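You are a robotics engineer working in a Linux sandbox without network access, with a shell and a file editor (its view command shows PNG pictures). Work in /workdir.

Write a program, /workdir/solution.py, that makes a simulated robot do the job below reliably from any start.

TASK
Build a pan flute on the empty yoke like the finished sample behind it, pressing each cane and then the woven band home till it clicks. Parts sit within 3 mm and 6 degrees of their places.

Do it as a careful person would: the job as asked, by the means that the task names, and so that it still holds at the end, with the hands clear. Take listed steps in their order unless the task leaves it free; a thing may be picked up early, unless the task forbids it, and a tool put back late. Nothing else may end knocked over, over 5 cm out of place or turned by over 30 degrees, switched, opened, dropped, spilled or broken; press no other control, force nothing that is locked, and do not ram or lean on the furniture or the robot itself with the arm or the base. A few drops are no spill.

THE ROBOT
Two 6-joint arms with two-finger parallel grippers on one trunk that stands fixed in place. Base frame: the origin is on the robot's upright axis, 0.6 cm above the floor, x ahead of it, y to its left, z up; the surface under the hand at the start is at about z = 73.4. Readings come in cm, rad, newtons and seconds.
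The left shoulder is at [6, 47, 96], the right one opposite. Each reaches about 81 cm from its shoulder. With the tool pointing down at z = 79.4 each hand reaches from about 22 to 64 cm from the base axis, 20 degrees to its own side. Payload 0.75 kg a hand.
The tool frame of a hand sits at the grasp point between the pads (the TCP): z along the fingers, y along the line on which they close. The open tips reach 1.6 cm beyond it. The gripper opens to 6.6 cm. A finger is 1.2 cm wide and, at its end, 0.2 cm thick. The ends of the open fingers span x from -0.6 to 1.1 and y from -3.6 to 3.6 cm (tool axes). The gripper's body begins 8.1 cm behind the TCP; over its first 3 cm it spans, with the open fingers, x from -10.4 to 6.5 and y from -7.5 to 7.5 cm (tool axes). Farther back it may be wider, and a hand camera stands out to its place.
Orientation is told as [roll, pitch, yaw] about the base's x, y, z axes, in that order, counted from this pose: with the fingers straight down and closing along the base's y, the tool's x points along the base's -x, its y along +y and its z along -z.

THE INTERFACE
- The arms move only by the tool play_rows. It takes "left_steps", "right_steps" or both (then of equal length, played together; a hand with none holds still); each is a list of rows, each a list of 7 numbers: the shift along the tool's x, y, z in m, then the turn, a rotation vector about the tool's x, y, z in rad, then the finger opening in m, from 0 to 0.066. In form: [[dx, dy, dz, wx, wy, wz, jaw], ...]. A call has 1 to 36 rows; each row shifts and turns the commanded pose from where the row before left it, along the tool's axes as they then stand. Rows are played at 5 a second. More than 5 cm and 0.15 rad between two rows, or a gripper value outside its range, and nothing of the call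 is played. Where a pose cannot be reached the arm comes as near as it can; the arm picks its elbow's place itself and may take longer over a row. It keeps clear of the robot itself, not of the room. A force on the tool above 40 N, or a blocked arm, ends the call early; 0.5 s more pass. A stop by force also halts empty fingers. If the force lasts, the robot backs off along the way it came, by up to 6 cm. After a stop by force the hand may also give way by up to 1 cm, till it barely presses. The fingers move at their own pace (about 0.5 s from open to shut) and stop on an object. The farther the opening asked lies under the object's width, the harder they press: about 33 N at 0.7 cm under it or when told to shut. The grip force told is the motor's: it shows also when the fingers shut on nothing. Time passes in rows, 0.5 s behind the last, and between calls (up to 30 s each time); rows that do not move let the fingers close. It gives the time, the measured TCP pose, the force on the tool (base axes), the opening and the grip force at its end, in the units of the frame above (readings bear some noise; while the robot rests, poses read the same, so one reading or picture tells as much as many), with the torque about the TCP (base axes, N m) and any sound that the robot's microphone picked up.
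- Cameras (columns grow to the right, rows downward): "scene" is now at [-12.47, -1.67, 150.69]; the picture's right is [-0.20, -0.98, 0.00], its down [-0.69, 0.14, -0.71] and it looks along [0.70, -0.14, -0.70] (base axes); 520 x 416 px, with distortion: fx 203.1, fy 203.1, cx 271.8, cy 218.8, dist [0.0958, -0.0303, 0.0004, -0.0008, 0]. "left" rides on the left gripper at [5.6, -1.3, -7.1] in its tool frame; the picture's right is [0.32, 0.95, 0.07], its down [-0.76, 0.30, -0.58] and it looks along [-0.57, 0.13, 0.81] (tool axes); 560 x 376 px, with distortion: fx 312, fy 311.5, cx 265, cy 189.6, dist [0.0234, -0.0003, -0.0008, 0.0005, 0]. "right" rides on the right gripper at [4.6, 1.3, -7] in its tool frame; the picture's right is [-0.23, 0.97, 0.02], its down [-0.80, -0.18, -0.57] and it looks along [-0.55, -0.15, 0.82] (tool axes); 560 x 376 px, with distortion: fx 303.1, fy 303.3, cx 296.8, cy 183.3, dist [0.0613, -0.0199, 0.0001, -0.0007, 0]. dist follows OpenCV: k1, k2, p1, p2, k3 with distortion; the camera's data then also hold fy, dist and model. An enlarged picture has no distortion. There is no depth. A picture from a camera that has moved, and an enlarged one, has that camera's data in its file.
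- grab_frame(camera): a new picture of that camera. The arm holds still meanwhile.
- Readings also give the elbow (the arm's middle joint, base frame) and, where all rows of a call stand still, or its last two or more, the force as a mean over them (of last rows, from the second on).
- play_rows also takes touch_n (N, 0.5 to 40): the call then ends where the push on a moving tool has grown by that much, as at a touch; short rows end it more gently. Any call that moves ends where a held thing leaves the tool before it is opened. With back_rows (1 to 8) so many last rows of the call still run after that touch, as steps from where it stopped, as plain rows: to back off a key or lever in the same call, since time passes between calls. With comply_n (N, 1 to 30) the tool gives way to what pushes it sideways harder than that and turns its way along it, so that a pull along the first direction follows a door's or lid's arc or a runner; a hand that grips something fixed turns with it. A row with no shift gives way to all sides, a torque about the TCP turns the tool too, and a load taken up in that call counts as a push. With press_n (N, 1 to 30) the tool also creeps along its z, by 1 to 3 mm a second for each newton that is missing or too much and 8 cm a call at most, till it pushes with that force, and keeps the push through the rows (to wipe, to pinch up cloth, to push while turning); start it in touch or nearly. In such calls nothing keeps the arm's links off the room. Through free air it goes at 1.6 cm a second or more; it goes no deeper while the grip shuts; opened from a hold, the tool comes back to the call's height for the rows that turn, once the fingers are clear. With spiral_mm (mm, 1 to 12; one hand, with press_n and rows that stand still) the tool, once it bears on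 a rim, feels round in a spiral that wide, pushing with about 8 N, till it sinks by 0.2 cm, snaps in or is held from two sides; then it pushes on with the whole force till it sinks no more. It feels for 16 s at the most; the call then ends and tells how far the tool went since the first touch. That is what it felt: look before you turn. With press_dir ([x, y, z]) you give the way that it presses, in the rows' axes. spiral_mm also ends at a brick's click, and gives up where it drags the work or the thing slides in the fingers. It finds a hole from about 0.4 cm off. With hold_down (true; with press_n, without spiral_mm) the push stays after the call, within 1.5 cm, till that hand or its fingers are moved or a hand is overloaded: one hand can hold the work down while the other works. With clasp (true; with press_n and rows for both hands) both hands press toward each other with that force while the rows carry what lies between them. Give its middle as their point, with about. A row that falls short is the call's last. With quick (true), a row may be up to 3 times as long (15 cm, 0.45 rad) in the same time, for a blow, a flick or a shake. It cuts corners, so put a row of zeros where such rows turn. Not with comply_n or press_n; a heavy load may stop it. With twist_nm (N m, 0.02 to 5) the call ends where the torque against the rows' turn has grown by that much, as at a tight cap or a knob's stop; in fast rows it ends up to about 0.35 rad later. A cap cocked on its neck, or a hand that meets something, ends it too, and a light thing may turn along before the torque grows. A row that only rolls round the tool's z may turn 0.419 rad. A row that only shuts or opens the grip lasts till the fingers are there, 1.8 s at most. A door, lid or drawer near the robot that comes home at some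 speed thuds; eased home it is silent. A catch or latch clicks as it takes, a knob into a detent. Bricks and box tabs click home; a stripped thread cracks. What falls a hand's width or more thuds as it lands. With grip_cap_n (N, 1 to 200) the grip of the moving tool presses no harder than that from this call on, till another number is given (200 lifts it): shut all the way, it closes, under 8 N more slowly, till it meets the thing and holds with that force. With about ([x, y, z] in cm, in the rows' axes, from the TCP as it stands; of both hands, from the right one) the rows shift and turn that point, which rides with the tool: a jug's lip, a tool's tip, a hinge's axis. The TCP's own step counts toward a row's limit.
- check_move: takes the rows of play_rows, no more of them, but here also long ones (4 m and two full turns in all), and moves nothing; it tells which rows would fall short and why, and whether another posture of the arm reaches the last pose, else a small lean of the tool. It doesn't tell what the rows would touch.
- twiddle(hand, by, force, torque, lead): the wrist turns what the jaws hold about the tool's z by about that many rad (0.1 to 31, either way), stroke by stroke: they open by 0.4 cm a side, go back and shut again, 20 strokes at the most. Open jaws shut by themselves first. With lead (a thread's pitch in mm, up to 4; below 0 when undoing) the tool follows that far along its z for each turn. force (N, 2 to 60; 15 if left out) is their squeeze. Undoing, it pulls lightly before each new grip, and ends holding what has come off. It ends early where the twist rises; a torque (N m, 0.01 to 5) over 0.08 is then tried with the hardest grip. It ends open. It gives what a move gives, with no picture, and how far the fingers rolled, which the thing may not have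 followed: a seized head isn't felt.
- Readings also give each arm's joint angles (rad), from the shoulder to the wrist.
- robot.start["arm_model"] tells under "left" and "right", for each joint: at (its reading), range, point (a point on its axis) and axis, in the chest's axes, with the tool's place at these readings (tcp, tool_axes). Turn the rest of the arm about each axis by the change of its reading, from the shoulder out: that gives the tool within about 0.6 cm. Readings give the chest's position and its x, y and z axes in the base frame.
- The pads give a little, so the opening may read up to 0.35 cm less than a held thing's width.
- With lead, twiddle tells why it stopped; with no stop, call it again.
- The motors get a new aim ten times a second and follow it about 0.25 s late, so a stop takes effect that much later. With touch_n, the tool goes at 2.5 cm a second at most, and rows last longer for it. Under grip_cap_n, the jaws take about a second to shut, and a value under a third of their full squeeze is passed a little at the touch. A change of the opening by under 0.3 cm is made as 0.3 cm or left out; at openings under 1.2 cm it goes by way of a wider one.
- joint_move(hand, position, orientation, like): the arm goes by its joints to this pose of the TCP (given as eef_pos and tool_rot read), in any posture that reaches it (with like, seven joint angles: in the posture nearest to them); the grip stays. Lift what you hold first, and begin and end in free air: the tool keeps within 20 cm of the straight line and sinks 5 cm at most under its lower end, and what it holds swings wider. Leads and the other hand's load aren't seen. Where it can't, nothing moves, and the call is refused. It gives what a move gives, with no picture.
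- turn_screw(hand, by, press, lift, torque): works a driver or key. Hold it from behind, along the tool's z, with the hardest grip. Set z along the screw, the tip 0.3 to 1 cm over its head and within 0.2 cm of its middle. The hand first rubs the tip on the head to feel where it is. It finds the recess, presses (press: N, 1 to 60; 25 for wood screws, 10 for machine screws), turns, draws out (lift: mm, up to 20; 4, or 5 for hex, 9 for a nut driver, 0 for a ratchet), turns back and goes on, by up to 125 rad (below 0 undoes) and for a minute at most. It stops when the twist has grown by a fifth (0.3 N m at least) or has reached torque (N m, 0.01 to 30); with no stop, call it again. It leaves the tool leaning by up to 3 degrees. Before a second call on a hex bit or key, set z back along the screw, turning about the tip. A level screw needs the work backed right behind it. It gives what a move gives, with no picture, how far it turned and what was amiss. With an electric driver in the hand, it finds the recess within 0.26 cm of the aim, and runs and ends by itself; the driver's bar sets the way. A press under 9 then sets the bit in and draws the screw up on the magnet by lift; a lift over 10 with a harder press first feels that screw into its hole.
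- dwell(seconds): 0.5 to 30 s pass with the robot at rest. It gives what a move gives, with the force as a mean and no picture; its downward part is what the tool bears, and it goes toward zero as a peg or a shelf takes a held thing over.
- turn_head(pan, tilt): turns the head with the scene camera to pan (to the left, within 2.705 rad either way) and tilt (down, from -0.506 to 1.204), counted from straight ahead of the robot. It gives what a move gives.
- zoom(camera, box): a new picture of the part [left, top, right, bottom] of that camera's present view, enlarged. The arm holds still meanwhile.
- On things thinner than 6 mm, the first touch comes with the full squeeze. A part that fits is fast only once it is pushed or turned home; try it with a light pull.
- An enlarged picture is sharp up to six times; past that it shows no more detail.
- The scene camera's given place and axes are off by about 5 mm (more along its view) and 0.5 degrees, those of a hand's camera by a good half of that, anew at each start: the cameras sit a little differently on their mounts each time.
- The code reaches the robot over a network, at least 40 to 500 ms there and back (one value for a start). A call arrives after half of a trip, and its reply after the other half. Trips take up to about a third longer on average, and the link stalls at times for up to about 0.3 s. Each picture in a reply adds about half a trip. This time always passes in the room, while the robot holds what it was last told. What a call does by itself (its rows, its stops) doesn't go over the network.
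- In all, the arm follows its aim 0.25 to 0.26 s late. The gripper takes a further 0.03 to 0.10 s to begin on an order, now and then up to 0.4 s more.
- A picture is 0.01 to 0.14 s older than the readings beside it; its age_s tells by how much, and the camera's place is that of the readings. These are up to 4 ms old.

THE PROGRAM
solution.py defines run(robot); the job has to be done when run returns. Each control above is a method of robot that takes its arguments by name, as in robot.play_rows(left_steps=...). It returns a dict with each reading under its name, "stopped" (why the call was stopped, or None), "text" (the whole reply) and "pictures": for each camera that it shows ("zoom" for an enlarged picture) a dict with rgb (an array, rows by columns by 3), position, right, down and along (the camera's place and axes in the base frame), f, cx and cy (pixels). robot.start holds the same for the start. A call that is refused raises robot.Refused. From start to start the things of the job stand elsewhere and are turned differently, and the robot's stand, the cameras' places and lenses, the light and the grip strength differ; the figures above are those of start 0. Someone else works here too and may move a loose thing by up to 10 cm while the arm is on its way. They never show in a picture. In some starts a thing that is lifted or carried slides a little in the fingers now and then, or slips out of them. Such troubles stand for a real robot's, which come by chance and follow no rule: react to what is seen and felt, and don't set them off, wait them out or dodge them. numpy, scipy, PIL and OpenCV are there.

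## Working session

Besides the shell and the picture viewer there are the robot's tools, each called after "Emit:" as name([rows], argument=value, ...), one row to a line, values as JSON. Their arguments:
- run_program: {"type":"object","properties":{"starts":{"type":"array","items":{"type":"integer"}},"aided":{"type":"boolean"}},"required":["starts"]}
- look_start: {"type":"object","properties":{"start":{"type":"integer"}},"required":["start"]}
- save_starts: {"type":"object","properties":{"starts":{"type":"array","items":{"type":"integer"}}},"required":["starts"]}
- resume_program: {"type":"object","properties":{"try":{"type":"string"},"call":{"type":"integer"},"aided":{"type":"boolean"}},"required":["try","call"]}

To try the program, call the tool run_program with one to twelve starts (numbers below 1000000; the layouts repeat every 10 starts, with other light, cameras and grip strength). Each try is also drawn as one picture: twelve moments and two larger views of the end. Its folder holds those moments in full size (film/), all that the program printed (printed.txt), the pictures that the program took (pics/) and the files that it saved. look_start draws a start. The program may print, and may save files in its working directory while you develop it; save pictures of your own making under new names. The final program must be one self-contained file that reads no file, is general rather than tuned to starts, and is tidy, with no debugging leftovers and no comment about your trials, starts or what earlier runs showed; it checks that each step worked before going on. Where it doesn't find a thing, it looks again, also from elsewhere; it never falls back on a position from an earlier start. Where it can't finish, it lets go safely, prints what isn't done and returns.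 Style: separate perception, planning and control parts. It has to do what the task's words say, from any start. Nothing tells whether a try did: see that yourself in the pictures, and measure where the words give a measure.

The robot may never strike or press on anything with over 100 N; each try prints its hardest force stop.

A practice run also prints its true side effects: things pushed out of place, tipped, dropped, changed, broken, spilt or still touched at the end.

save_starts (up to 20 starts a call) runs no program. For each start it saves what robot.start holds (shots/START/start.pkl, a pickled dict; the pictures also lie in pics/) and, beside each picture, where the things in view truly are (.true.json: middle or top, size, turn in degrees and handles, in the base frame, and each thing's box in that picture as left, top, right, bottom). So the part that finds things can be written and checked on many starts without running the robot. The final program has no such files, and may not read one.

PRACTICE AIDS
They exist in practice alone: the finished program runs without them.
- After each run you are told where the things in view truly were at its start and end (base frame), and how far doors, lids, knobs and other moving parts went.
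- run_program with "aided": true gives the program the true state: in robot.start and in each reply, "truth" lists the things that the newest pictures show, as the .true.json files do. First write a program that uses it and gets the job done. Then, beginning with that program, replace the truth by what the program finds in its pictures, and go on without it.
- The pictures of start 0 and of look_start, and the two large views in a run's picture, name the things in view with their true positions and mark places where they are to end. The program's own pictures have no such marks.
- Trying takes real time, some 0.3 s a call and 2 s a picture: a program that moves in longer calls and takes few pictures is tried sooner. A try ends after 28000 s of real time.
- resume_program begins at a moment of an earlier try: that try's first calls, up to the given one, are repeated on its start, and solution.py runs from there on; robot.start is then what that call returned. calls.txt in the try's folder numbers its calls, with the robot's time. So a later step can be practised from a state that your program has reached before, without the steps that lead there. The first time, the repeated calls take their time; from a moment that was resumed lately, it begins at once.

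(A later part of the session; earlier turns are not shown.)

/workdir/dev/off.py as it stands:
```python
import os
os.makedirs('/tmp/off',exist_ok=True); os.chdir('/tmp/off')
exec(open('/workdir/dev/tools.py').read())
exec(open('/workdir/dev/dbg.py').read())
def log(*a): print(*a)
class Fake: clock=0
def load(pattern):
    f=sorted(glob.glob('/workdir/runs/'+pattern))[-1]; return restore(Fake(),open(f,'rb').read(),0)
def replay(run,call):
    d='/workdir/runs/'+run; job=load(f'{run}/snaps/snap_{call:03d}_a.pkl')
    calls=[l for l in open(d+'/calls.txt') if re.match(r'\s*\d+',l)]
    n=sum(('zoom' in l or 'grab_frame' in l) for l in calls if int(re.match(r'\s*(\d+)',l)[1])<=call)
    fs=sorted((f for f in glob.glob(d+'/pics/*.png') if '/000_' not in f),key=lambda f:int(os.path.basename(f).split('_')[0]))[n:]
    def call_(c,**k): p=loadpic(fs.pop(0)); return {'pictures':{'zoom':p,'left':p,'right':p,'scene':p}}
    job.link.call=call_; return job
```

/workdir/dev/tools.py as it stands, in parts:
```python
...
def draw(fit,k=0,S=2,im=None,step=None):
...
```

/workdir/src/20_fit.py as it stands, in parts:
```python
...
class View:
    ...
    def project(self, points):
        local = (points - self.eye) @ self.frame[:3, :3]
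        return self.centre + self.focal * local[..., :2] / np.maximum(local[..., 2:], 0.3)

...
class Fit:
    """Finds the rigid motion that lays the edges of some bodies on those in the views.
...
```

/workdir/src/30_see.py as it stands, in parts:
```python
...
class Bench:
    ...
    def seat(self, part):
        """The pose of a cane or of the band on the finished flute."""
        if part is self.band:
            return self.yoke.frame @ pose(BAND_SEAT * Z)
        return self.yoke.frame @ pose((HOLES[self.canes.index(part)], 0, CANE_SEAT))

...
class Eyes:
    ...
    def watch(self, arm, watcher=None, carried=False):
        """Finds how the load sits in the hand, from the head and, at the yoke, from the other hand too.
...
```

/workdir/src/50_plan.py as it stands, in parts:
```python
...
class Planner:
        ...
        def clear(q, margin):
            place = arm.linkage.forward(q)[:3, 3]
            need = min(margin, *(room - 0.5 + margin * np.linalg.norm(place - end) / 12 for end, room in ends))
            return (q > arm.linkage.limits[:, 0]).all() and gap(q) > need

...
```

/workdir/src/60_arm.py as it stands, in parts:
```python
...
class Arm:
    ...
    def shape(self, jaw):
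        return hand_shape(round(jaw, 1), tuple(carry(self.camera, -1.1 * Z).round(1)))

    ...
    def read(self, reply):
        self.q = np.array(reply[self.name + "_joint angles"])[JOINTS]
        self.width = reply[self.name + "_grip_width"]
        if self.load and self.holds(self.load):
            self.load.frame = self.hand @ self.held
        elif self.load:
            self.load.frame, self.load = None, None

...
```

```bash
cd /workdir && cat src/70_job.py; cat dev/dbg.py dev/t_all.py dev/lg.sh dev/ed.py dev/tools.py
```

```text
# ======================================================================================
# Control: the job
# ======================================================================================

ATTEMPTS = 7


class Job:
    """The arm nearer the yoke builds. The other passes it the far parts and lends its camera."""

    def __init__(self, robot):
        self.link, self.bench = Link(robot), Bench()
        self.arms = [Arm(self.link, name) for name in ("left", "right")]
        self.eyes, self.planner = Eyes(self.link, self.bench, self.arms), Planner(self.bench, self.arms)
        self.builder = self.helper = self.post = None

    def build(self):
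        self.persist(self.survey)
        for arm in self.arms:
            self.persist(self.calibrate, arm)
        for part in self.bench.canes[::-self.builder.side] + [self.bench.band]:
            self.persist(self.mount, part)

    def persist(self, step, *arguments):
        """Does a step, and after a mishap recovers and does it anew."""
        for attempt in range(1, ATTEMPTS + 1):
            try:
                if attempt > 1:
                    self.recover()
                return step(*arguments)
            except Trouble as trouble:
                if attempt == ATTEMPTS:
                    raise
                print(f"Trying again, as {trouble}.")

    def recover(self):
        """Parks the arms, and forgets the places of the parts that are no longer seen there."""
        self.park()
        for part in self.bench.loose():
            if part.frame is not None:
                self.eyes.find_again(part, self.eyes.from_head)

    def park(self):
        """Empties the hands and takes the arms to rest."""
        for arm in sorted(self.arms, key=lambda arm: arm.load is not None):
            arm.relax()
            if arm.load and not self.bench.bears(arm.load):
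                self.back_off(arm, Z)
                self.put(arm, self.planner.set_aside(arm))
            else:
                self.release(arm)
        for arm in self.arms:
            arm.error = np.eye(4)
            self.travel(arm, arm.rest)
            arm.reset_aim()

    # ---- Getting to know the bench and the arms

    def survey(self):
        for arm in self.arms:
            arm.follow([arm.q - (0, 0.1, 0, 0, 0, 0), arm.rest])
            arm.reset_aim()
            self.eyes.mount_camera(arm)
        pans = [0.0, 0.3, -0.3]
        while not self.eyes.find_fixtures():
            if not pans:
                raise Trouble("the yoke and its two racks were not found")
            self.eyes.turn_head(pans.pop(), 0.9)
        self.eyes.find_racked(self.bench.canes, self.eyes.from_head)
        self.eyes.find_on_table(self.bench.band, self.eyes.from_head)
        self.builder, self.helper = sorted(
            self.arms, key=lambda arm: np.linalg.norm(arm.linkage.shoulder - self.bench.yoke.middle))

    def calibrate(self, arm):
        """Learns the errors of the arm's readings from four views of the fixtures."""
        views = 0
        for q in self.planner.outlooks(arm):
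            self.travel(arm, q)
            if self.eyes.find_hand(arm, tries=25000 // (1 + views))[1]:
                arm.linkage.learn(arm.q, arm.hand)
                arm.error, views = np.eye(4), views + 1
            if views == 4:
                break
        if views < 2:
            raise Trouble(f"the {arm.name} camera does not make out the fixtures")
        self.travel(arm, arm.rest)

    def looks(self):
        """Ways to look over the bench: from the head, then from each hand in several postures."""
        yield self.eyes.from_head
        for arm in (self.builder, self.helper):
            arm.jaw = OPEN
            for q in self.planner.outlooks(arm):
                self.travel(arm, q)
                if self.eyes.find_hand(arm)[1]:
                    yield functools.partial(self.eyes.from_hand, arm)
            self.travel(arm, arm.rest)

    def locate(self, part):
        if part.frame is None and not any(self.eyes.find_lost(part, look) for look in self.looks()):
            raise Trouble(f"the {part.name} was not found")

    # ---- Moving, taking and letting go

    def travel(self, arm, goal, onward=()):
        """Takes the arm to a posture. The other goes to rest if it is in the way of that or of the onward poses."""
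        postures = [goal, *map(arm.posture, onward)]
        if any(q is None for q in postures):
            raise Trouble(f"the {arm.name} arm cannot reach there")
        other = self.arms[arm is self.arms[0]]
        room = min(self.planner.clearance(arm, q, arm.width, other.bodies(), arm.load, table=False) for q in postures)
        route = self.planner.route(arm, goal) if room > 2.5 else None
        if route is None and np.abs(other.q - other.rest).max() > 0.1:
            self.travel(other, other.rest)
            route = self.planner.route(arm, goal)
        if route is None:
            raise Trouble(f"there is no clear way for the {arm.name} arm")
        arm.follow(route)

    def back_off(self, arm, way):
        hand = self.planner.way_out(arm, arm.hand, way)
        if not np.allclose(hand, arm.hand):
            arm.slide(hand)

    def pick(self, arm, part, hand):
        hold = inverse(part.frame) @ hand
        arm.jaw, arm.error = girth(part) + GRIP_ROOM, np.eye(4)
        self.travel(arm, arm.posture(hand @ pose(-STAND_OFF * Z)), [hand, raised(hand, LIFT)])
        self.eyes.sight(arm, part)
        arm.settle(part.frame @ hold)
        arm.grip(0.0)
        if not arm.holds(part):
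            raise Trouble(f"the grip missed the {part.name}")
        arm.load, arm.held = part, inverse(arm.hand) @ part.frame
        arm.lift()
        arm.error = np.eye(4)

    def release(self, arm):
        arm.load = None
        arm.grip(arm.width + RELEASE_ROOM + 0.15)
        self.back_off(arm, -arm.hand[:3, 2])

    def bring(self, arm, goal, shift, watcher=None):
        """Carries the load to the goal shifted so, and sees that it can still go there. Gives the goal as turned."""
        part = arm.load
        goal = self.planner.placing(arm, part, goal, inverse(arm.held), arm.q)[1]
        if goal is None:
            raise Trouble(f"the {part.name} cannot be placed by this grip")
        self.travel(arm, arm.posture(pose(shift) @ goal @ inverse(arm.held)))
        if watcher:
            self.post_helper()
        self.eyes.watch(arm, watcher, carried=True)
        if self.planner.rate(arm, [raised(goal, 1.0) @ inverse(arm.held)], arm.width, [part]) < -0.7:
            raise Trouble(f"the {part.name} has slid too far in the grip")
        return goal

    def put(self, arm, spot):
        """Lowers the load onto the table in short steps, till the hand falls behind them."""
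        hand = self.bring(arm, spot, 2.5 * Z) @ inverse(arm.held)
        for height in np.arange(0.6, -1.6, -0.3):
            arm.slide(raised(hand, height))
            if height < 0.5 and arm.hand[2, 3] - hand[2, 3] - height > 0.22:
                return self.release(arm)
        raise Trouble("the table was not felt")

    def fetch(self, part):
        """Gets the part into the builder's hand, by way of the table if need be."""
        for _ in range(3):
            rating, hand = self.planner.transfer(self.builder, part, part.frame, self.bench.seat(part))
            better, relay = self.planner.relay(self.builder, part) if rating < 0.35 else (0, None)
            if hand is not None and better < rating + 0.1:
                return self.pick(self.builder, part, hand)
            if relay is None:
                break
            arm, hand, spot = relay
            self.pick(arm, part, hand)
            self.put(arm, spot)
        raise Trouble(f"no way was found to take the {part.name}")

    # ---- Building

    def post_helper(self):
        """Brings the helper's camera to where it watches the yoke."""
        if self.post is None or np.abs(self.helper.q - self.post).max() > 0.01:
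            self.helper.jaw, self.helper.error = OPEN, np.eye(4)
            self.travel(self.helper, self.planner.viewpoint(self.helper, self.bench.yoke.middle + 6 * Z))
            self.eyes.find_hand(self.helper, but=[self.builder.load])
            self.post = self.helper.q

    def enter(self, cane, seat):
        """Dips the leaning cane's rim into its hole, draws it against the wall and rights it there."""
        arm, axes = self.builder, self.bench.yoke.frame[:3, :3]
        mouth, low = raised(seat, YOKE_TOP - CANE_SEAT), axes @ unit(np.array([-0.5 * arm.side, -1, 0]))

        def leaning(lean, shift, height):
            tilt = turn_about(mouth[:3, 3], spin(np.cross(Z, low) * lean * DEG))
            return pose(shift * low + height * Z) @ tilt @ mouth

        for height in (1.3, 0.9, 0.5):
            arm.slide(leaning(9, -0.15, height) @ inverse(arm.held), height)
            self.eyes.watch(arm, self.helper)
            if np.linalg.norm((cane.frame - leaning(9, -0.15, 0))[:2, 3]) < 0.22:
                break
        for _ in range(3):
            arm.slide(leaning(9, -0.15, -0.2) @ inverse(arm.held), 0.4)
            if cane.frame[2, 3] - mouth[2, 3] < 0.15:
                break
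        path = [arm.line_to(leaning(*stage) @ inverse(arm.held))[-1]
                for stage in ((9, 0.3, -0.3), (4, 0.2, -0.6), (0, 0, -0.9))]
        arm.follow(path[:1], 0.2)
        arm.follow(path[1:], 0.8)
        self.eyes.watch(arm, self.helper)
        return (inverse(mouth) @ cane.frame)[2, 3] < -0.3

    def insert(self, cane, clicks):
        arm = self.builder
        above = (COLLAR_LOW + 3.2) * Z - 1.2 * arm.side * self.bench.yoke.axis
        seat = self.bring(arm, self.bench.seat(cane), above, self.helper)
        for _ in range(4):
            if self.enter(cane, seat):
                break
            arm.relax()
            arm.slide(pose(above) @ seat @ inverse(arm.held))
            self.eyes.watch(arm, self.helper)
        else:
            raise Trouble(f"the {cane.name} does not go into its hole")
        arm.slide(raised(seat, 0.2) @ inverse(arm.held), 0.5)
        if self.bench.gap(cane) < 0.7:
            arm.press(clicks, 1.0, 21)

    def pass_over(self, band, cane):
        """Lines the band's hole up over its cane and lowers it, trying a little to each side if it catches."""
        arm, seat = self.builder, self.bench.seat(band)
        hole, _, top = carry(inverse(seat) @ cane.frame, cane.shape.high[2] * Z)
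        for aside in 0.18 * np.array([0 * X, Y, -Y, X, -X]):
            goal = seat @ pose(aside + top * Z)
            for height in (0.9, 0.7, 0.5, 0.4):
                miss = carry(band.frame - goal, hole * X)
                if np.hypot(*miss[:2]) < 0.14 and 0.25 < miss[2] < 1.3:
                    break
                arm.slide(raised(goal, height) @ inverse(arm.held), 0.5)
                self.eyes.watch(arm, self.helper)
            arm.slide(raised(goal, -1.2) @ inverse(arm.held), 0.3)
            self.eyes.watch(arm, self.helper)
            if carry(band.frame - goal, hole * X)[2] < -0.55:
                return
        raise Trouble(f"the band does not go over the {cane.name}")

    def thread(self, band, clicks):
        arm, above = self.builder, (CANE_SEAT + CANE_LENGTHS[0] + 2.5 - BAND_SEAT) * Z
        seat = self.bring(arm, self.bench.seat(band), above, self.helper)
        for cane in self.bench.canes[:2]:
            self.pass_over(band, cane)
        for height in np.linspace(self.bench.gap(band), 0.1, 6)[1:]:
            arm.slide(raised(seat, height) @ inverse(arm.held), 0.3)
            if self.bench.gap(band) > height + 0.9:
                break
        arm.press(clicks, self.bench.gap(band) + 0.7, 21)

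    def push_home(self, part, clicks):
        """Presses on top of a part with the fingertips."""
        jaw, room = (ASTRIDE, 1.5) if part is self.bench.band else (0.0, 0.0)
        for arm in (self.builder, self.helper):
            hand = self.planner.pressing(arm, part, jaw + room)[1]
            if hand is not None:
                break
        else:
            return
        hold, clear = inverse(part.frame) @ hand, self.planner.way_out(arm, raised(hand, 2.5), -hand[:3, 2])
        arm.grip(jaw + room)
        self.travel(arm, arm.posture(clear), [hand])
        self.eyes.sight(arm, part)
        arm.settle(raised(part.frame @ hold, 0.6))
        arm.jaw = jaw
        arm.slide(raised(part.frame @ hold, -0.1), 0.2)
        arm.press(clicks, self.bench.gap(part) + 0.9, 37)
        arm.relax()
        arm.jaw = jaw + room
        arm.slide(clear)

    def mount(self, part):
        clicks = len(self.bench.seated) + 1
        for loose in self.bench.loose():
            self.locate(loose)
        if not self.bench.engaged(part):
            self.fetch(part)
            self.link.clicks = min(self.link.clicks, clicks - 1)
            (self.thread if part is self.bench.band else self.insert)(part, clicks)
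            self.builder.relax()
            self.release(self.builder)
        self.secure(part, clicks)
        part.frame = self.bench.seat(part)
        self.bench.seated.append(part)

    def secure(self, part, clicks):
        """Presses on the part, and then on those before it, till no click is missing, and looks at it."""
        for suspect in [part, part] + self.bench.seated[::-1]:
            if self.link.clicks < clicks:
                self.post_helper()
                self.eyes.inspect(suspect, self.helper)
                self.push_home(suspect, clicks)
        self.post_helper()
        if not self.eyes.inspect(part, self.helper) or self.link.clicks < clicks:
            raise Trouble(f"the {part.name} is not home")


def run(robot):
    job = Job(robot)
    for stage in (job.build, job.park):
        try:
            stage()
        except Trouble as trouble:
            print(f"Giving up, as {trouble}.")
    missing = ", ".join(part.name for part in job.bench.loose())
    print(f"Not pressed home: {missing}." if missing else "The pan flute is built.")
# ---- development instrumentation ----
import pickle,time,traceback
np.set_printoptions(precision=2,suppress=True,linewidth=220)
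QUIET=False
import os; os.makedirs('snaps',exist_ok=True)
LOGF=open('dbg.txt','w'); NCALL=[0]
def log(*a): print(f'[{NCALL[0]}]',*a,file=LOGF); LOGF.flush()
def extra(r): return ' | '.join(l for l in r['text'].split('\n') if l and not l.startswith(('left','right','chest','head','clock')))
class Rec:
    def __init__(s,robot): s._r=robot; s.start=robot.start; s.Refused=robot.Refused; s.clock=0; s.moved=s.last=robot.start
    def __getattr__(s,n):
        f=getattr(s._r,n)
        def g(**k):
            r=f(**k); NCALL[0]+=1; s.last=r
            if 'left_force' in r: s.moved=r
            if 'clock' in r: s.clock=r['clock']
            if (n in('play_rows','joint_move','dwell') or 'heard' in r['text']) and extra(r): log('   TEXT',extra(r)[:260])
            return r
        return g
def _draw(fit,k):
    v=fit.views[k]; S=2; im=cv2.resize(np.clip(v.rgb,0,255).astype('u1'),None,fx=S,fy=S,interpolation=cv2.INTER_CUBIC)
    P,T=fit._visible(v,fit.step)
    if len(P)>1:
        px,n,_=fit._linearise(v,P,T,fit.step); o,c=v.edges_near(px,n,1.5)
        for p,oo,cc in zip(px,o,c):
            q=np.rint(((p+.5)*S-.5)*8).astype(int); cv2.circle(im,(int(q[0]),int(q[1])),7,(0,255,0) if cc>0 and abs(oo)<1 else (255,0,255),-1,cv2.LINE_AA,3)
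    return im[:,:,::-1]
_F=Fit.__init__; NFIT=[0]
def _init(s,*a,**k):
    import sys
    _F(s,*a,**k); who=sys._getframe(1).f_code.co_name
    if who in('<listcomp>','find_racked','find_fixtures','_fixtures','<genexpr>'): return
    NFIT[0]+=1
    if (not QUIET and who!='_register') or min(s.support)<0.62: log('    fit',NFIT[0],who,s.bodies[0].name,len(s.bodies),'sup',np.array(s.support),s.counts,'step',s.step[:3],s.step[3:]/DEG)
    if who!='_register' or min(s.support)<0.62:
        for k in range(len(s.views)): cv2.imwrite(f'f{NFIT[0]:04d}_{k}.jpg',_draw(s,k),[cv2.IMWRITE_JPEG_QUALITY,80])
Fit.__init__=_init
def wrap(cls,name,after=None):
    f=getattr(cls,name)
    def g(s,*a,**k):
        if after is None: log('>',name,*[getattr(x,'name','') for x in a],'t=%.0f'%JOB[0].link.robot.clock if JOB else '')
        r=f(s,*a,**k)
        if after: after(s,r,*a,**k)
        return r
    setattr(cls,name,g)
JOB=[]
for _n,_f in list(vars(Job).items()):
    if callable(_f) and not _n.startswith('_') and not isinstance(_f,staticmethod) and _n not in('persist','locate','looks','back_off'): wrap(Job,_n)
def _mv(tag):
    def f(s,r,hand,*a,**k): QUIET or log('  ',tag,s.name,'miss mm',10*(s.hand-hand)[:3,3],'deg',spin_of(s.hand[:3,:3]@hand[:3,:3].T)/DEG,'F',np.round(s.link.robot.moved[s.name+'_force']),'w',s.width)
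    return f
wrap(Arm,'slide',_mv('slide')); wrap(Arm,'urge',lambda s,r,h,p,w:_mv(f'urge {p}')(s,r,h))
wrap(Arm,'grip',lambda s,r,j:log('   grip',s.name,round(j,2),'->',s.width,s.link.robot.moved[s.name+'_gripper_force']))
def _w(s,r,arm,watcher=None,*a,**k):
    m=inverse(s.bench.seat(arm.load))@arm.load.frame
    log('   WATCH mm',10*m[:3,3],'tilt',m[:2,2]/DEG,'yaw %.1f'%(np.arctan2(m[1,0],m[0,0])/DEG),'pinch',carry(inverse(arm.held),PINCH).round(1),'f',NFIT[0])
wrap(Eyes,'watch',_w)
def _t(s,r,arm,part,src,goal,*a,**k):
    if r[1] is None: log('   transfer',arm.name,part.name,'none'); return
    z=r[1][:3,2]; log('   transfer',arm.name,part.name,'%.2f'%r[0],'at',carry(inverse(src)@r[1],PINCH),'lean %.0f az %.0f'%(np.arccos(-z[2])/DEG,np.arctan2(z[1],z[0])/DEG),'q',arm.posture(r[1]))
wrap(Planner,'transfer',_t)
def snapshot(job,name):
    r=job.link.robot
    for v in job.eyes.whole.values(): v.rgb=v.smooth=v.slopes=v.blind=None
    job.link.start=None; job.link.robot=None
    class P(pickle.Pickler):
        def persistent_id(s,o):
            for k,v in SHARED().items():
                if o is v: return k
    P(open(f'snaps/snap_{NCALL[0]:03d}_{name}.pkl','wb')).dump(job)
    job.link.start=None; job.link.robot=r
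    name=='a' or log('SNAP',name)
@functools.cache
def SHARED():
    d={k:v for k,v in globals().items() if isinstance(v,(type,Shape))}; d.update({f'cane{i}':c for i,c in enumerate(CANES)}); return d
def restore(robot,data,n):
    import io
    class U(pickle.Unpickler):
        def persistent_load(s,k): return SHARED()[k]
    job=U(io.BytesIO(data)).load(); NCALL[0]=n
    job.link.start=None; job.link.robot=robot
    JOB[:]=[job]; return job
def resume(robot,pattern):
    import glob,os
    f=glob.glob(pattern.replace('S',os.getcwd().split('start')[-1].split('_')[0]))[0]
    return restore(robot,open(f,'rb').read(),int(f.split('snap_')[1][:3]))
wrap(Eyes,'inspect',lambda s,r,p,w:log('   INSPECT',p.name,r,10*(m:=inverse(s.bench.seat(p))@p.frame)[:3,3],'tilt',m[:2,2]/DEG,'f',NFIT[0],'clicks',s.link.clicks,truth(s.link.robot,p.name.split()[0].replace('band','woven'))))
_P=Arm.press
def _press(s,*a,**k):
    h=s.hand; n=NCALL[0]; r=_P(s,*a,**k); log('   PRESS calls',NCALL[0]-n,'moved',10*(s.hand-h)[:3,3]); return r
Arm.press=_press

wrap(Arm,'play',lambda s,r,*a,**k: JOB and snapshot(JOB[0],'a'))
def truth(robot,word):
    t=robot.last.get('truth') or []
    t=t.get('things',t) if isinstance(t,dict) else t
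    return [(x['centre'],x['tilt'],x['foot_top_z']) for x in t if word in x['name']]
_run=run; _J=Job.__init__; _M=Job.mount; _T=Trouble.__init__
def _ji(s,r): _J(s,r); JOB[:]=[s]
def _m(s,p): snapshot(s,p.name.split()[0]); return _M(s,p)
def _ti(s,*a): _T(s,*a); log('TROUBLE',*a)
Job.__init__=_ji; Job.mount=_m; Trouble.__init__=_ti
def run(robot):
    try: _run(Rec(robot))
    except Exception: log(traceback.format_exc()[-900:]); print(traceback.format_exc()[-200:])
    log('cpu',time.process_time(),'clicks',JOB[0].link.clicks)
#!/bin/bash
# lg.sh run from to : compact log between call numbers
awk -v a=$2 -v b=$3 '{n=$1; gsub(/[][]/,"",n); if(n+0>=a && n+0<=b) print}' /workdir/runs/$1/dbg.txt | sed -e 's/  */ /g' -e 's/\[ /[/g' -e 's/ \]/]/g' -e 's/\. / /g' -e 's/\.\]/]/g' -e 's/ miss mm//' | cut -c1-${W:-140}
def sub(f,a,b):
    f='/workdir/'+f; s=open(f).read(); assert s.count(a)==1,(f,a,s.count(a)); open(f,'w').write(s.replace(a,b))
def between(f,a,b,new):
    f='/workdir/'+f; s=open(f).read(); i=s.index(a); j=s.index(b,i) if b else len(s); open(f,'w').write(s[:i]+new+s[j:])
import sys,json,glob,pickle,time
sys.path.insert(0,'/workdir/dev')
for _f in sorted(glob.glob('/workdir/src/*.py')): exec(compile(open(_f).read(),_f,'exec'))
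from mont import mont
np.set_printoptions(precision=3,suppress=True,linewidth=200)
def loadpic(f):
    p={k:(np.array(v) if isinstance(v,list) else v) for k,v in json.load(open(f[:-3]+'json')).items()};p['rgb']=np.ascontiguousarray(cv2.imread(f)[:,:,::-1]);return p
def draw(fit,k=0,S=2,im=None,step=None):
    v=fit.views[k]; step=fit.step if step is None else step
    if im is None: im=cv2.resize(np.clip(v.rgb,0,255).astype('u1'),None,fx=S,fy=S,interpolation=cv2.INTER_CUBIC)
    P,T=fit._visible(v,step)
    if len(P)<2: return im
    px,n,_=fit._linearise(v,P,T,step); o,c=v.edges_near(px,n,1.5)
    for p,oo,cc in zip(px,o,c):
        q=np.rint(((p+.5)*S-.5)*8).astype(int); cv2.circle(im,(int(q[0]),int(q[1])),int(4*S),(0,255,0) if cc>0 and abs(oo)<1 else (255,0,255),-1,cv2.LINE_AA,3)
    return im
def yawpose(p,deg): return pose(p,spin(Z*deg*DEG))
def back(v,px,z):
    d=v.frame[:3,:3]@np.r_[(np.array(px)-v.centre)/v.focal,1]; return v.eye+d*(z-v.eye[2])/d[2]
def rpose(r,h): return pose(r[h+'_eef_pos'],Rotation.from_euler('xyz',r[h+'_tool_rot']).as_matrix()@TOOL_DOWN)
def rq(r,h): return np.array(r[h+'_joint angles'])[JOINTS]
def linkage(s,h): return Linkage(s['arm_model'][h],pose(s['chest position'],np.transpose(s['chest axes'])))
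```

```bash
cd /workdir && cat > /tmp/a.py <<'EOF'
exec(open('/workdir/dev/off.py').read())
def log(*a): 
    if 'WATCH' in a[0] or any(isinstance(x,str) and x=='_register' for x in a): print(*a)
for run,calls in (('023_start102',(339,348,354,360)),('023_start101',(284,289,332))):
  for call in calls:
    job=replay(run,call); b=job.bench
    for c in b.seated: c.frame=b.seat(c)
    t=time.time()
    try: job.eyes.watch(job.builder,job.helper)
    except Trouble as e: print(e)
    print(run,call,round(time.time()-t,2))
EOF
python3 /tmp/a.py; for r in 102; do grep -n WATCH runs/023_start$r/dbg.txt | awk -F'[][]' '$2>=339 && $2<=363' | cut -c1-150; done; grep WATCH runs/023_start101/dbg.txt | awk -F'[][]' '$2>=284 && $2<=293' | cut -c1-150
```

```text
   WATCH mm [ -0.14  -3.28 132.56] tilt [0.39 0.49] yaw 0.2 pinch [3.2 0.2 1.2] f 3
023_start102 339 0.73
   WATCH mm [ -0.62  -4.38 131.15] tilt [0.13 0.62] yaw 0.7 pinch [3.1 0.1 1.3] f 6
023_start102 348 0.69
   WATCH mm [ -0.94  -4.36 131.78] tilt [0.04 1.3 ] yaw 0.4 pinch [3.1 0.1 1.2] f 9
023_start102 354 0.7
   WATCH mm [  0.66  -4.22 130.64] tilt [0.25 1.04] yaw 0.4 pinch [3.1 0.1 1.1] f 12
023_start102 360 0.69
   WATCH mm [-1.13  3.12 47.16] tilt [ 4.03 -8.37] yaw -169.6 pinch [ 0.3 -0.1  7.8] f 16
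023_start101 284 0.96
   WATCH mm [ 0.03  0.25 25.33] tilt [ 0.59 -1.02] yaw -169.7 pinch [ 0.3 -0.1  7.8] f 20
023_start101 289 0.83
    fit 21 _register  7 sup [0.4] [2168] step [ 0.13 -0.14 -0.13] [0.2  0.23 0.48]
    fit 23 _register  7 sup [0.16] [1323] step [ 0.   -0.06  0.01] [-0.23  0.    0.2 ]
the yoke has shifted on its stand
023_start101 332 1.32
469:[341]    WATCH mm [  0.39   0.77 130.78] tilt [ 0.03 -0.09] yaw -0.4 pinch [ 3.2 -0.2  1.4] f 168
472:[344]    WATCH mm [ -1.94   0.78 115.56] tilt [ 3.82 -0.58] yaw -0.0 pinch [ 3.2 -0.2  1.4] f 171
476:[347]    WATCH mm [  1.41  -0.09 130.86] tilt [0.11 0.18] yaw 0.6 pinch [ 3.  -0.3  1.4] f 174
479:[350]    WATCH mm [ -0.15  -0.07 129.34] tilt [-0.15 -0.27] yaw 0.1 pinch [ 3.1 -0.2  1.4] f 177
482:[353]    WATCH mm [ -1.45  -0.18 115.15] tilt [ 4.55 -0.47] yaw -0.2 pinch [ 3.1 -0.2  1.4] f 180
486:[356]    WATCH mm [ -0.44   0.12 130.01] tilt [-0.15  0.15] yaw 0.0 pinch [ 3.1 -0.3  1.3] f 183
489:[359]    WATCH mm [ -1.27  -0.02 115.47] tilt [ 4.28 -0.22] yaw -0.2 pinch [ 3.  -0.2  1.3] f 186
493:[362]    WATCH mm [  1.14   0.1  128.91] tilt [ 0.08 -0.13] yaw 0.0 pinch [ 3.  -0.3  1.3] f 189
[286]    WATCH mm [-1.05  3.33 47.06] tilt [ 4.07 -8.3 ] yaw -169.6 pinch [ 0.3 -0.1  7.8] f 125
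[291]    WATCH mm [-20.34  -0.81   0.6 ] tilt [-0.2  -0.39] yaw -169.8 pinch [-1.8  0.3 10.2] f 130
```

```bash
cd /workdir && cat > /tmp/a.py <<'EOF'
exec(open('/workdir/dev/off.py').read())
OUT=[]
def log(*a): 
    if 'WATCH' in a[0]: OUT.append(' '.join(map(str,a[1:-2])))
    if 'fit' in a[0] and a[2]=='watch': OUT.append('sup'+str(a[6])+str(a[7]))
for run in sys.argv[1:]:
  L=open(f'/workdir/runs/{run}/dbg.txt').read().split('> thread',1)[1].split('\n')
  calls=[l for l in open(f'/workdir/runs/{run}/calls.txt') if re.match(r'\s*\d+',l)]
  print(run)
  for l in [l for l in L if 'WATCH' in l][:6]:
    call=int(re.match(r'\[(\d+)',l)[1])-2
    try: job=replay(run,call)
    except IndexError: continue
    b=job.bench
    for c in b.seated: c.frame=b.seat(c)
    OUT.clear()
    try: job.eyes.watch(job.builder,job.helper)
    except Trouble as e: print(e)
    print(call,'old',re.sub(' +',' ',l.split('mm')[1].split(' f ')[0])); print('    new',re.sub(' +',' ',' '.join(OUT[::-1])))
EOF
python3 /tmp/a.py 023_start106 023_start107 023_start109 023_start119
```

```text
023_start106
410 old  [ 3.31 0.23 133.56] tilt [-10.7 -0.85] yaw 0.1 pinch [ 8.4 -0.1 1.4]
    new [ 3.16 -1.58 134.88] tilt [-10.55 -0.59] yaw 0.2 pinch [8.4 0. 1.3] sup[0.83 0.67][788, 811]
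413 old  [ 2.15 0.41 130.79] tilt [-0.03 0.06] yaw -0.6 pinch [ 8.4 -0.1 1.3]
    new [ 1.6 -3.1 132.83] tilt [0.44 3.3 ] yaw 0.0 pinch [8.4 0.1 1.2] sup[0.8 0.71][810, 814]
416 old  [ -0.34 0.99 131.02] tilt [ 0.08 -0.5 ] yaw 0.1 pinch [ 8.4 -0. 1.3]
    new [ -0.82 -0.92 132.36] tilt [ 0.4 -0.14] yaw 0.4 pinch [8.4 0.1 1.3] sup[0.83 0.58][813, 811]
419 old  [ -0.77 1.14 115. ] tilt [ 2.6 -0.39] yaw -0.3 pinch [ 8.4 -0. 1.4]
    new [ -0.95 -0.67 116.37] tilt [2.98 0.09] yaw 0.1 pinch [8.4 0.1 1.3] sup[0.83 0.51][817, 810]
422 old  [ 1.03 -1.5 133.1 ] tilt [0.05 2.62] yaw 0.1 pinch [8.4 0.1 1.3]
    new [ 0.6 -3.23 134.41] tilt [0.4 2.86] yaw 0.6 pinch [8.4 0.2 1.2] sup[0.81 0.73][813, 815]
425 old  [ 0.55 -2.16 128.85] tilt [-0.32 3.68] yaw 0.2 pinch [8.4 0.1 1.2]
    new [ 0.24 -1.5 128.66] tilt [-0.06 -1.24] yaw 0.4 pinch [8.4 0.1 1.3] sup[0.84 0.53][810, 810]
023_start107
410 old  [ 0.24 -1.01 133.9 ] tilt [-0.23 2.17] yaw 0.4 pinch [ 8.5 -0. 0.8]
    new [ 0.19 -1.26 134.54] tilt [ 0.04 -0.64] yaw 0.1 pinch [8.5 0.1 0.8] sup[0.77 0.57][682, 826]
413 old  [ 1.02 1.61 106.3 ] tilt [-0.06 -2.39] yaw -0.3 pinch [ 8.4 -0.1 1.1]
    new [ 0.66 -0.34 107.79] tilt [ 0.06 -2.17] yaw -0.2 pinch [8.4 0.1 0.9] sup[0.79 0.65][627, 825]
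416 old  [-0.14 2.64 92.32] tilt [ 0.15 -0.43] yaw -0.3 pinch [ 8.4 -0.2 1.1]
    new [-0.74 -0.26 94.12] tilt [ 0.26 -0.33] yaw -0.2 pinch [8.5 0.1 0.9] sup[0.8 0.61][580, 801]
023_start109
372 old  [ 1.16 -4.97 132.22] tilt [-0. 2.25] yaw 0.1 pinch [-6.9 0.1 1.2]
    new [ 1.04 -6.47 133.08] tilt [-0.09 2.02] yaw 0.0 pinch [-6.9 0.3 1.1] sup[0.74 0.61][735, 716]
375 old  [ -1.01 -1.52 131.58] tilt [0.01 1.69] yaw -0.2 pinch [-6.9 0.2 1.1]
    new [ -1.07 -3.5 132.59] tilt [-0.3 2.16] yaw -0.3 pinch [-6.8 0.4 1.1] sup[0.7 0.7][731, 714]
378 old  [ 0.31 -0.28 128.26] tilt [0.01 2.6 ] yaw 0.0 pinch [-6.8 0.3 1.1]
    new [ 0.33 -0.2 128.55] tilt [-0.25 0.1 ] yaw -0.0 pinch [-6.8 0.3 1.1] sup[0.72 0.55][730, 701]
381 old  [ 0.93 6.97 123.54] tilt [-1.13 -8.28] yaw 0.4 pinch [-6.9 0.1 1.3]
    new [ 0.91 3.13 123.97] tilt [-1.63 -4.88] yaw 0.1 pinch [-6.9 0.4 1.3] sup[0.75 0.57][743, 695]
384 old  [ 0.42 -0.54 118.48] tilt [ 1.41 -1.28] yaw -0.1 pinch [-6.9 -0. 1.4]
    new [ 0.19 -3.43 119.83] tilt [ 1.13 -0.4 ] yaw -0.4 pinch [-6.8 0.2 1.3] sup[0.81 0.56][744, 705]
023_start119
444 old  [ -2.5 -0.3 146.17] tilt [-0.19 0.21] yaw 0.7 pinch [ 8.6 -0.3 1.6]
    new [ -2.59 -5.62 148.79] tilt [ 0.05 -0.45] yaw 1.6 pinch [8.6 0.1 1.3] sup[0.68 0.74][783, 844]
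447 old  [ 3.19 -3.38 131.7 ] tilt [-0.27 2.61] yaw 1.0 pinch [8.5 0. 1.2]
    new [ 3.31 -4.67 132.33] tilt [-0.21 3.24] yaw -0.0 pinch [8.5 0.3 1.2] sup[0.69 0.71][784, 843]
450 old  [ 0.05 3.24 128.8 ] tilt [ 0.14 -5.84] yaw -1.0 pinch [ 8.6 -0.1 1.5]
    new [ 0.06 -1.79 131.05] tilt [0.25 0.19] yaw -1.0 pinch [8.6 0.3 1.2] sup[0.7 0.53][785, 844]
453 old  [ -0.35 -1.41 129.42] tilt [-0.18 2.44] yaw 0.4 pinch [ 8.5 -0. 1.2]
    new [ -0.02 -1.28 129.08] tilt [-0.2 0.16] yaw 0.1 pinch [8.5 0.1 1.2] sup[0.76 0.55][775, 843]
456 old  [ 0.44 -2.04 125.18] tilt [-0.03 3.58] yaw -0.6 pinch [8.5 0.1 1.3]
    new [ 0.75 -0.64 123.94] tilt [-0.2 -1.71] yaw -0.7 pinch [8.5 0.1 1.4] sup[0.79 0.53][773, 844]
459 old  [ -0.51 2.97 106.86] tilt [ 0.09 -5.19] yaw -0.1 pinch [ 8.5 -0.1 1.4]
    new [ -0.45 0.2 107.63] tilt [ 0.47 -2.08] yaw 0.1 pinch [8.5 0.1 1.4] sup[0.7 0.5][730, 843]
```

```bash
cd /workdir && cat > /tmp/b.py <<'EOF'
exec(open('/workdir/dev/off.py').read())
def log(*a): pass
FITS=[]
_F2=Fit.__init__
def _i2(s,*a,**k): _F2(s,*a,**k); FITS.append(s)
Fit.__init__=_i2
ims=[]
for run,call in (('023_start106',413),('023_start106',416)):
    job=replay(run,call); b=job.bench
    for c in b.seated: c.frame=b.seat(c)
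    job.eyes.watch(job.builder,job.helper)
    f=FITS[-1]
    for k in (1,0):
        px=f.views[k].project(b.band.corners); lo=np.maximum(px.min(0)-10,0).astype(int); hi=(px.max(0)+10).astype(int)
        S=4
        im=draw(f,k,S)[lo[1]*S:hi[1]*S,lo[0]*S:hi[0]*S]
        ims.append(im)
        if k==1 and call==416: ims.append(cv2.resize(np.clip(f.views[k].rgb,0,255).astype('u1'),None,fx=S,fy=S,interpolation=cv2.INTER_CUBIC)[lo[1]*S:hi[1]*S,lo[0]*S:hi[0]*S])
W=max(i.shape[1] for i in ims)
cv2.imwrite('/tmp/o.png',np.vstack([np.pad(i,((0,4),(0,W-i.shape[1]),(0,0))) for i in ims])[:,:,::-1])
EOF
python3 /tmp/b.py
```

```text
(no output)
```

View /tmp/o.png

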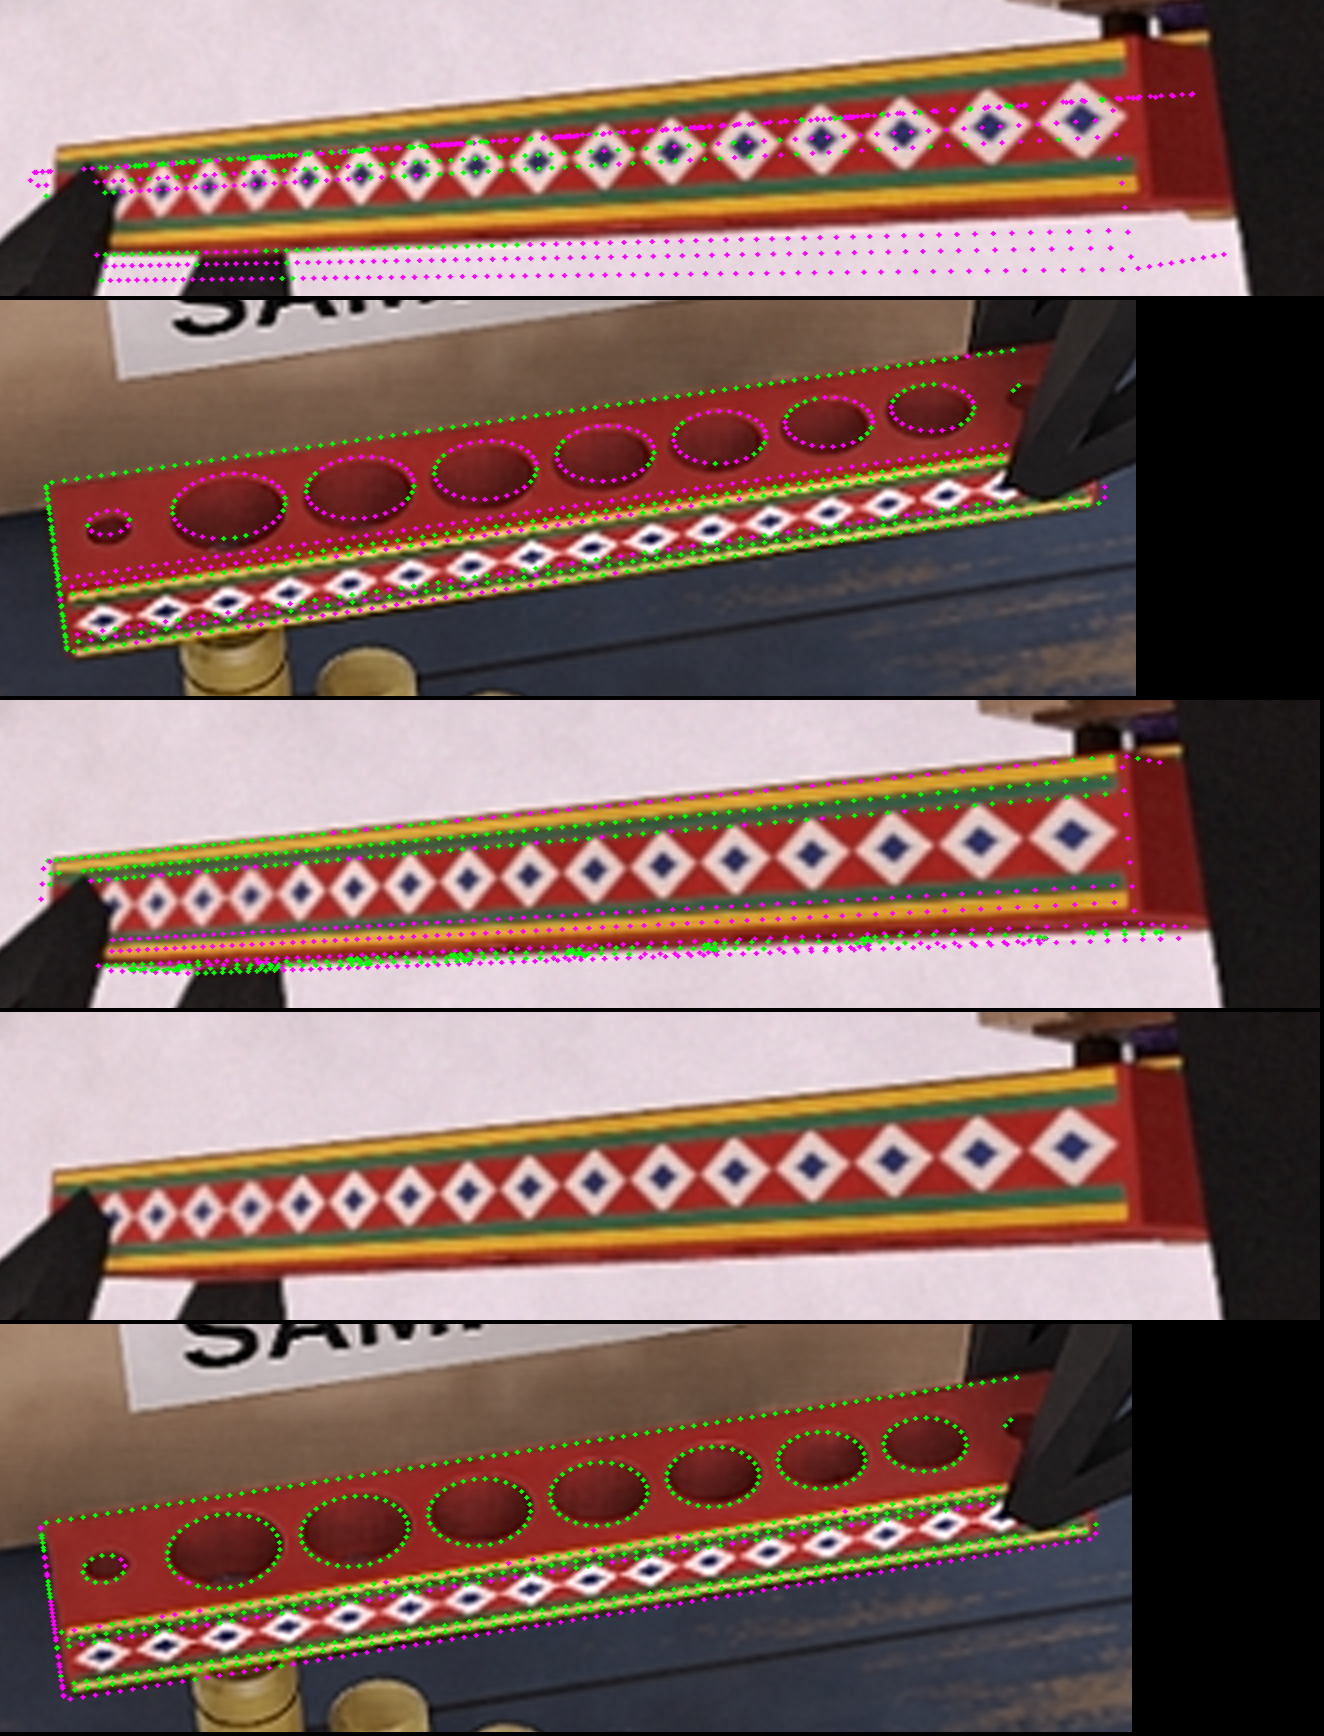

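```bash
cd /workdir && sed -i 's/im=draw(f,k,S)\[/im=draw(f,k,S,step=np.zeros(6))[/; /call==416: ims/d' /tmp/b.py && python3 /tmp/b.py
```

```text
(no output)
```

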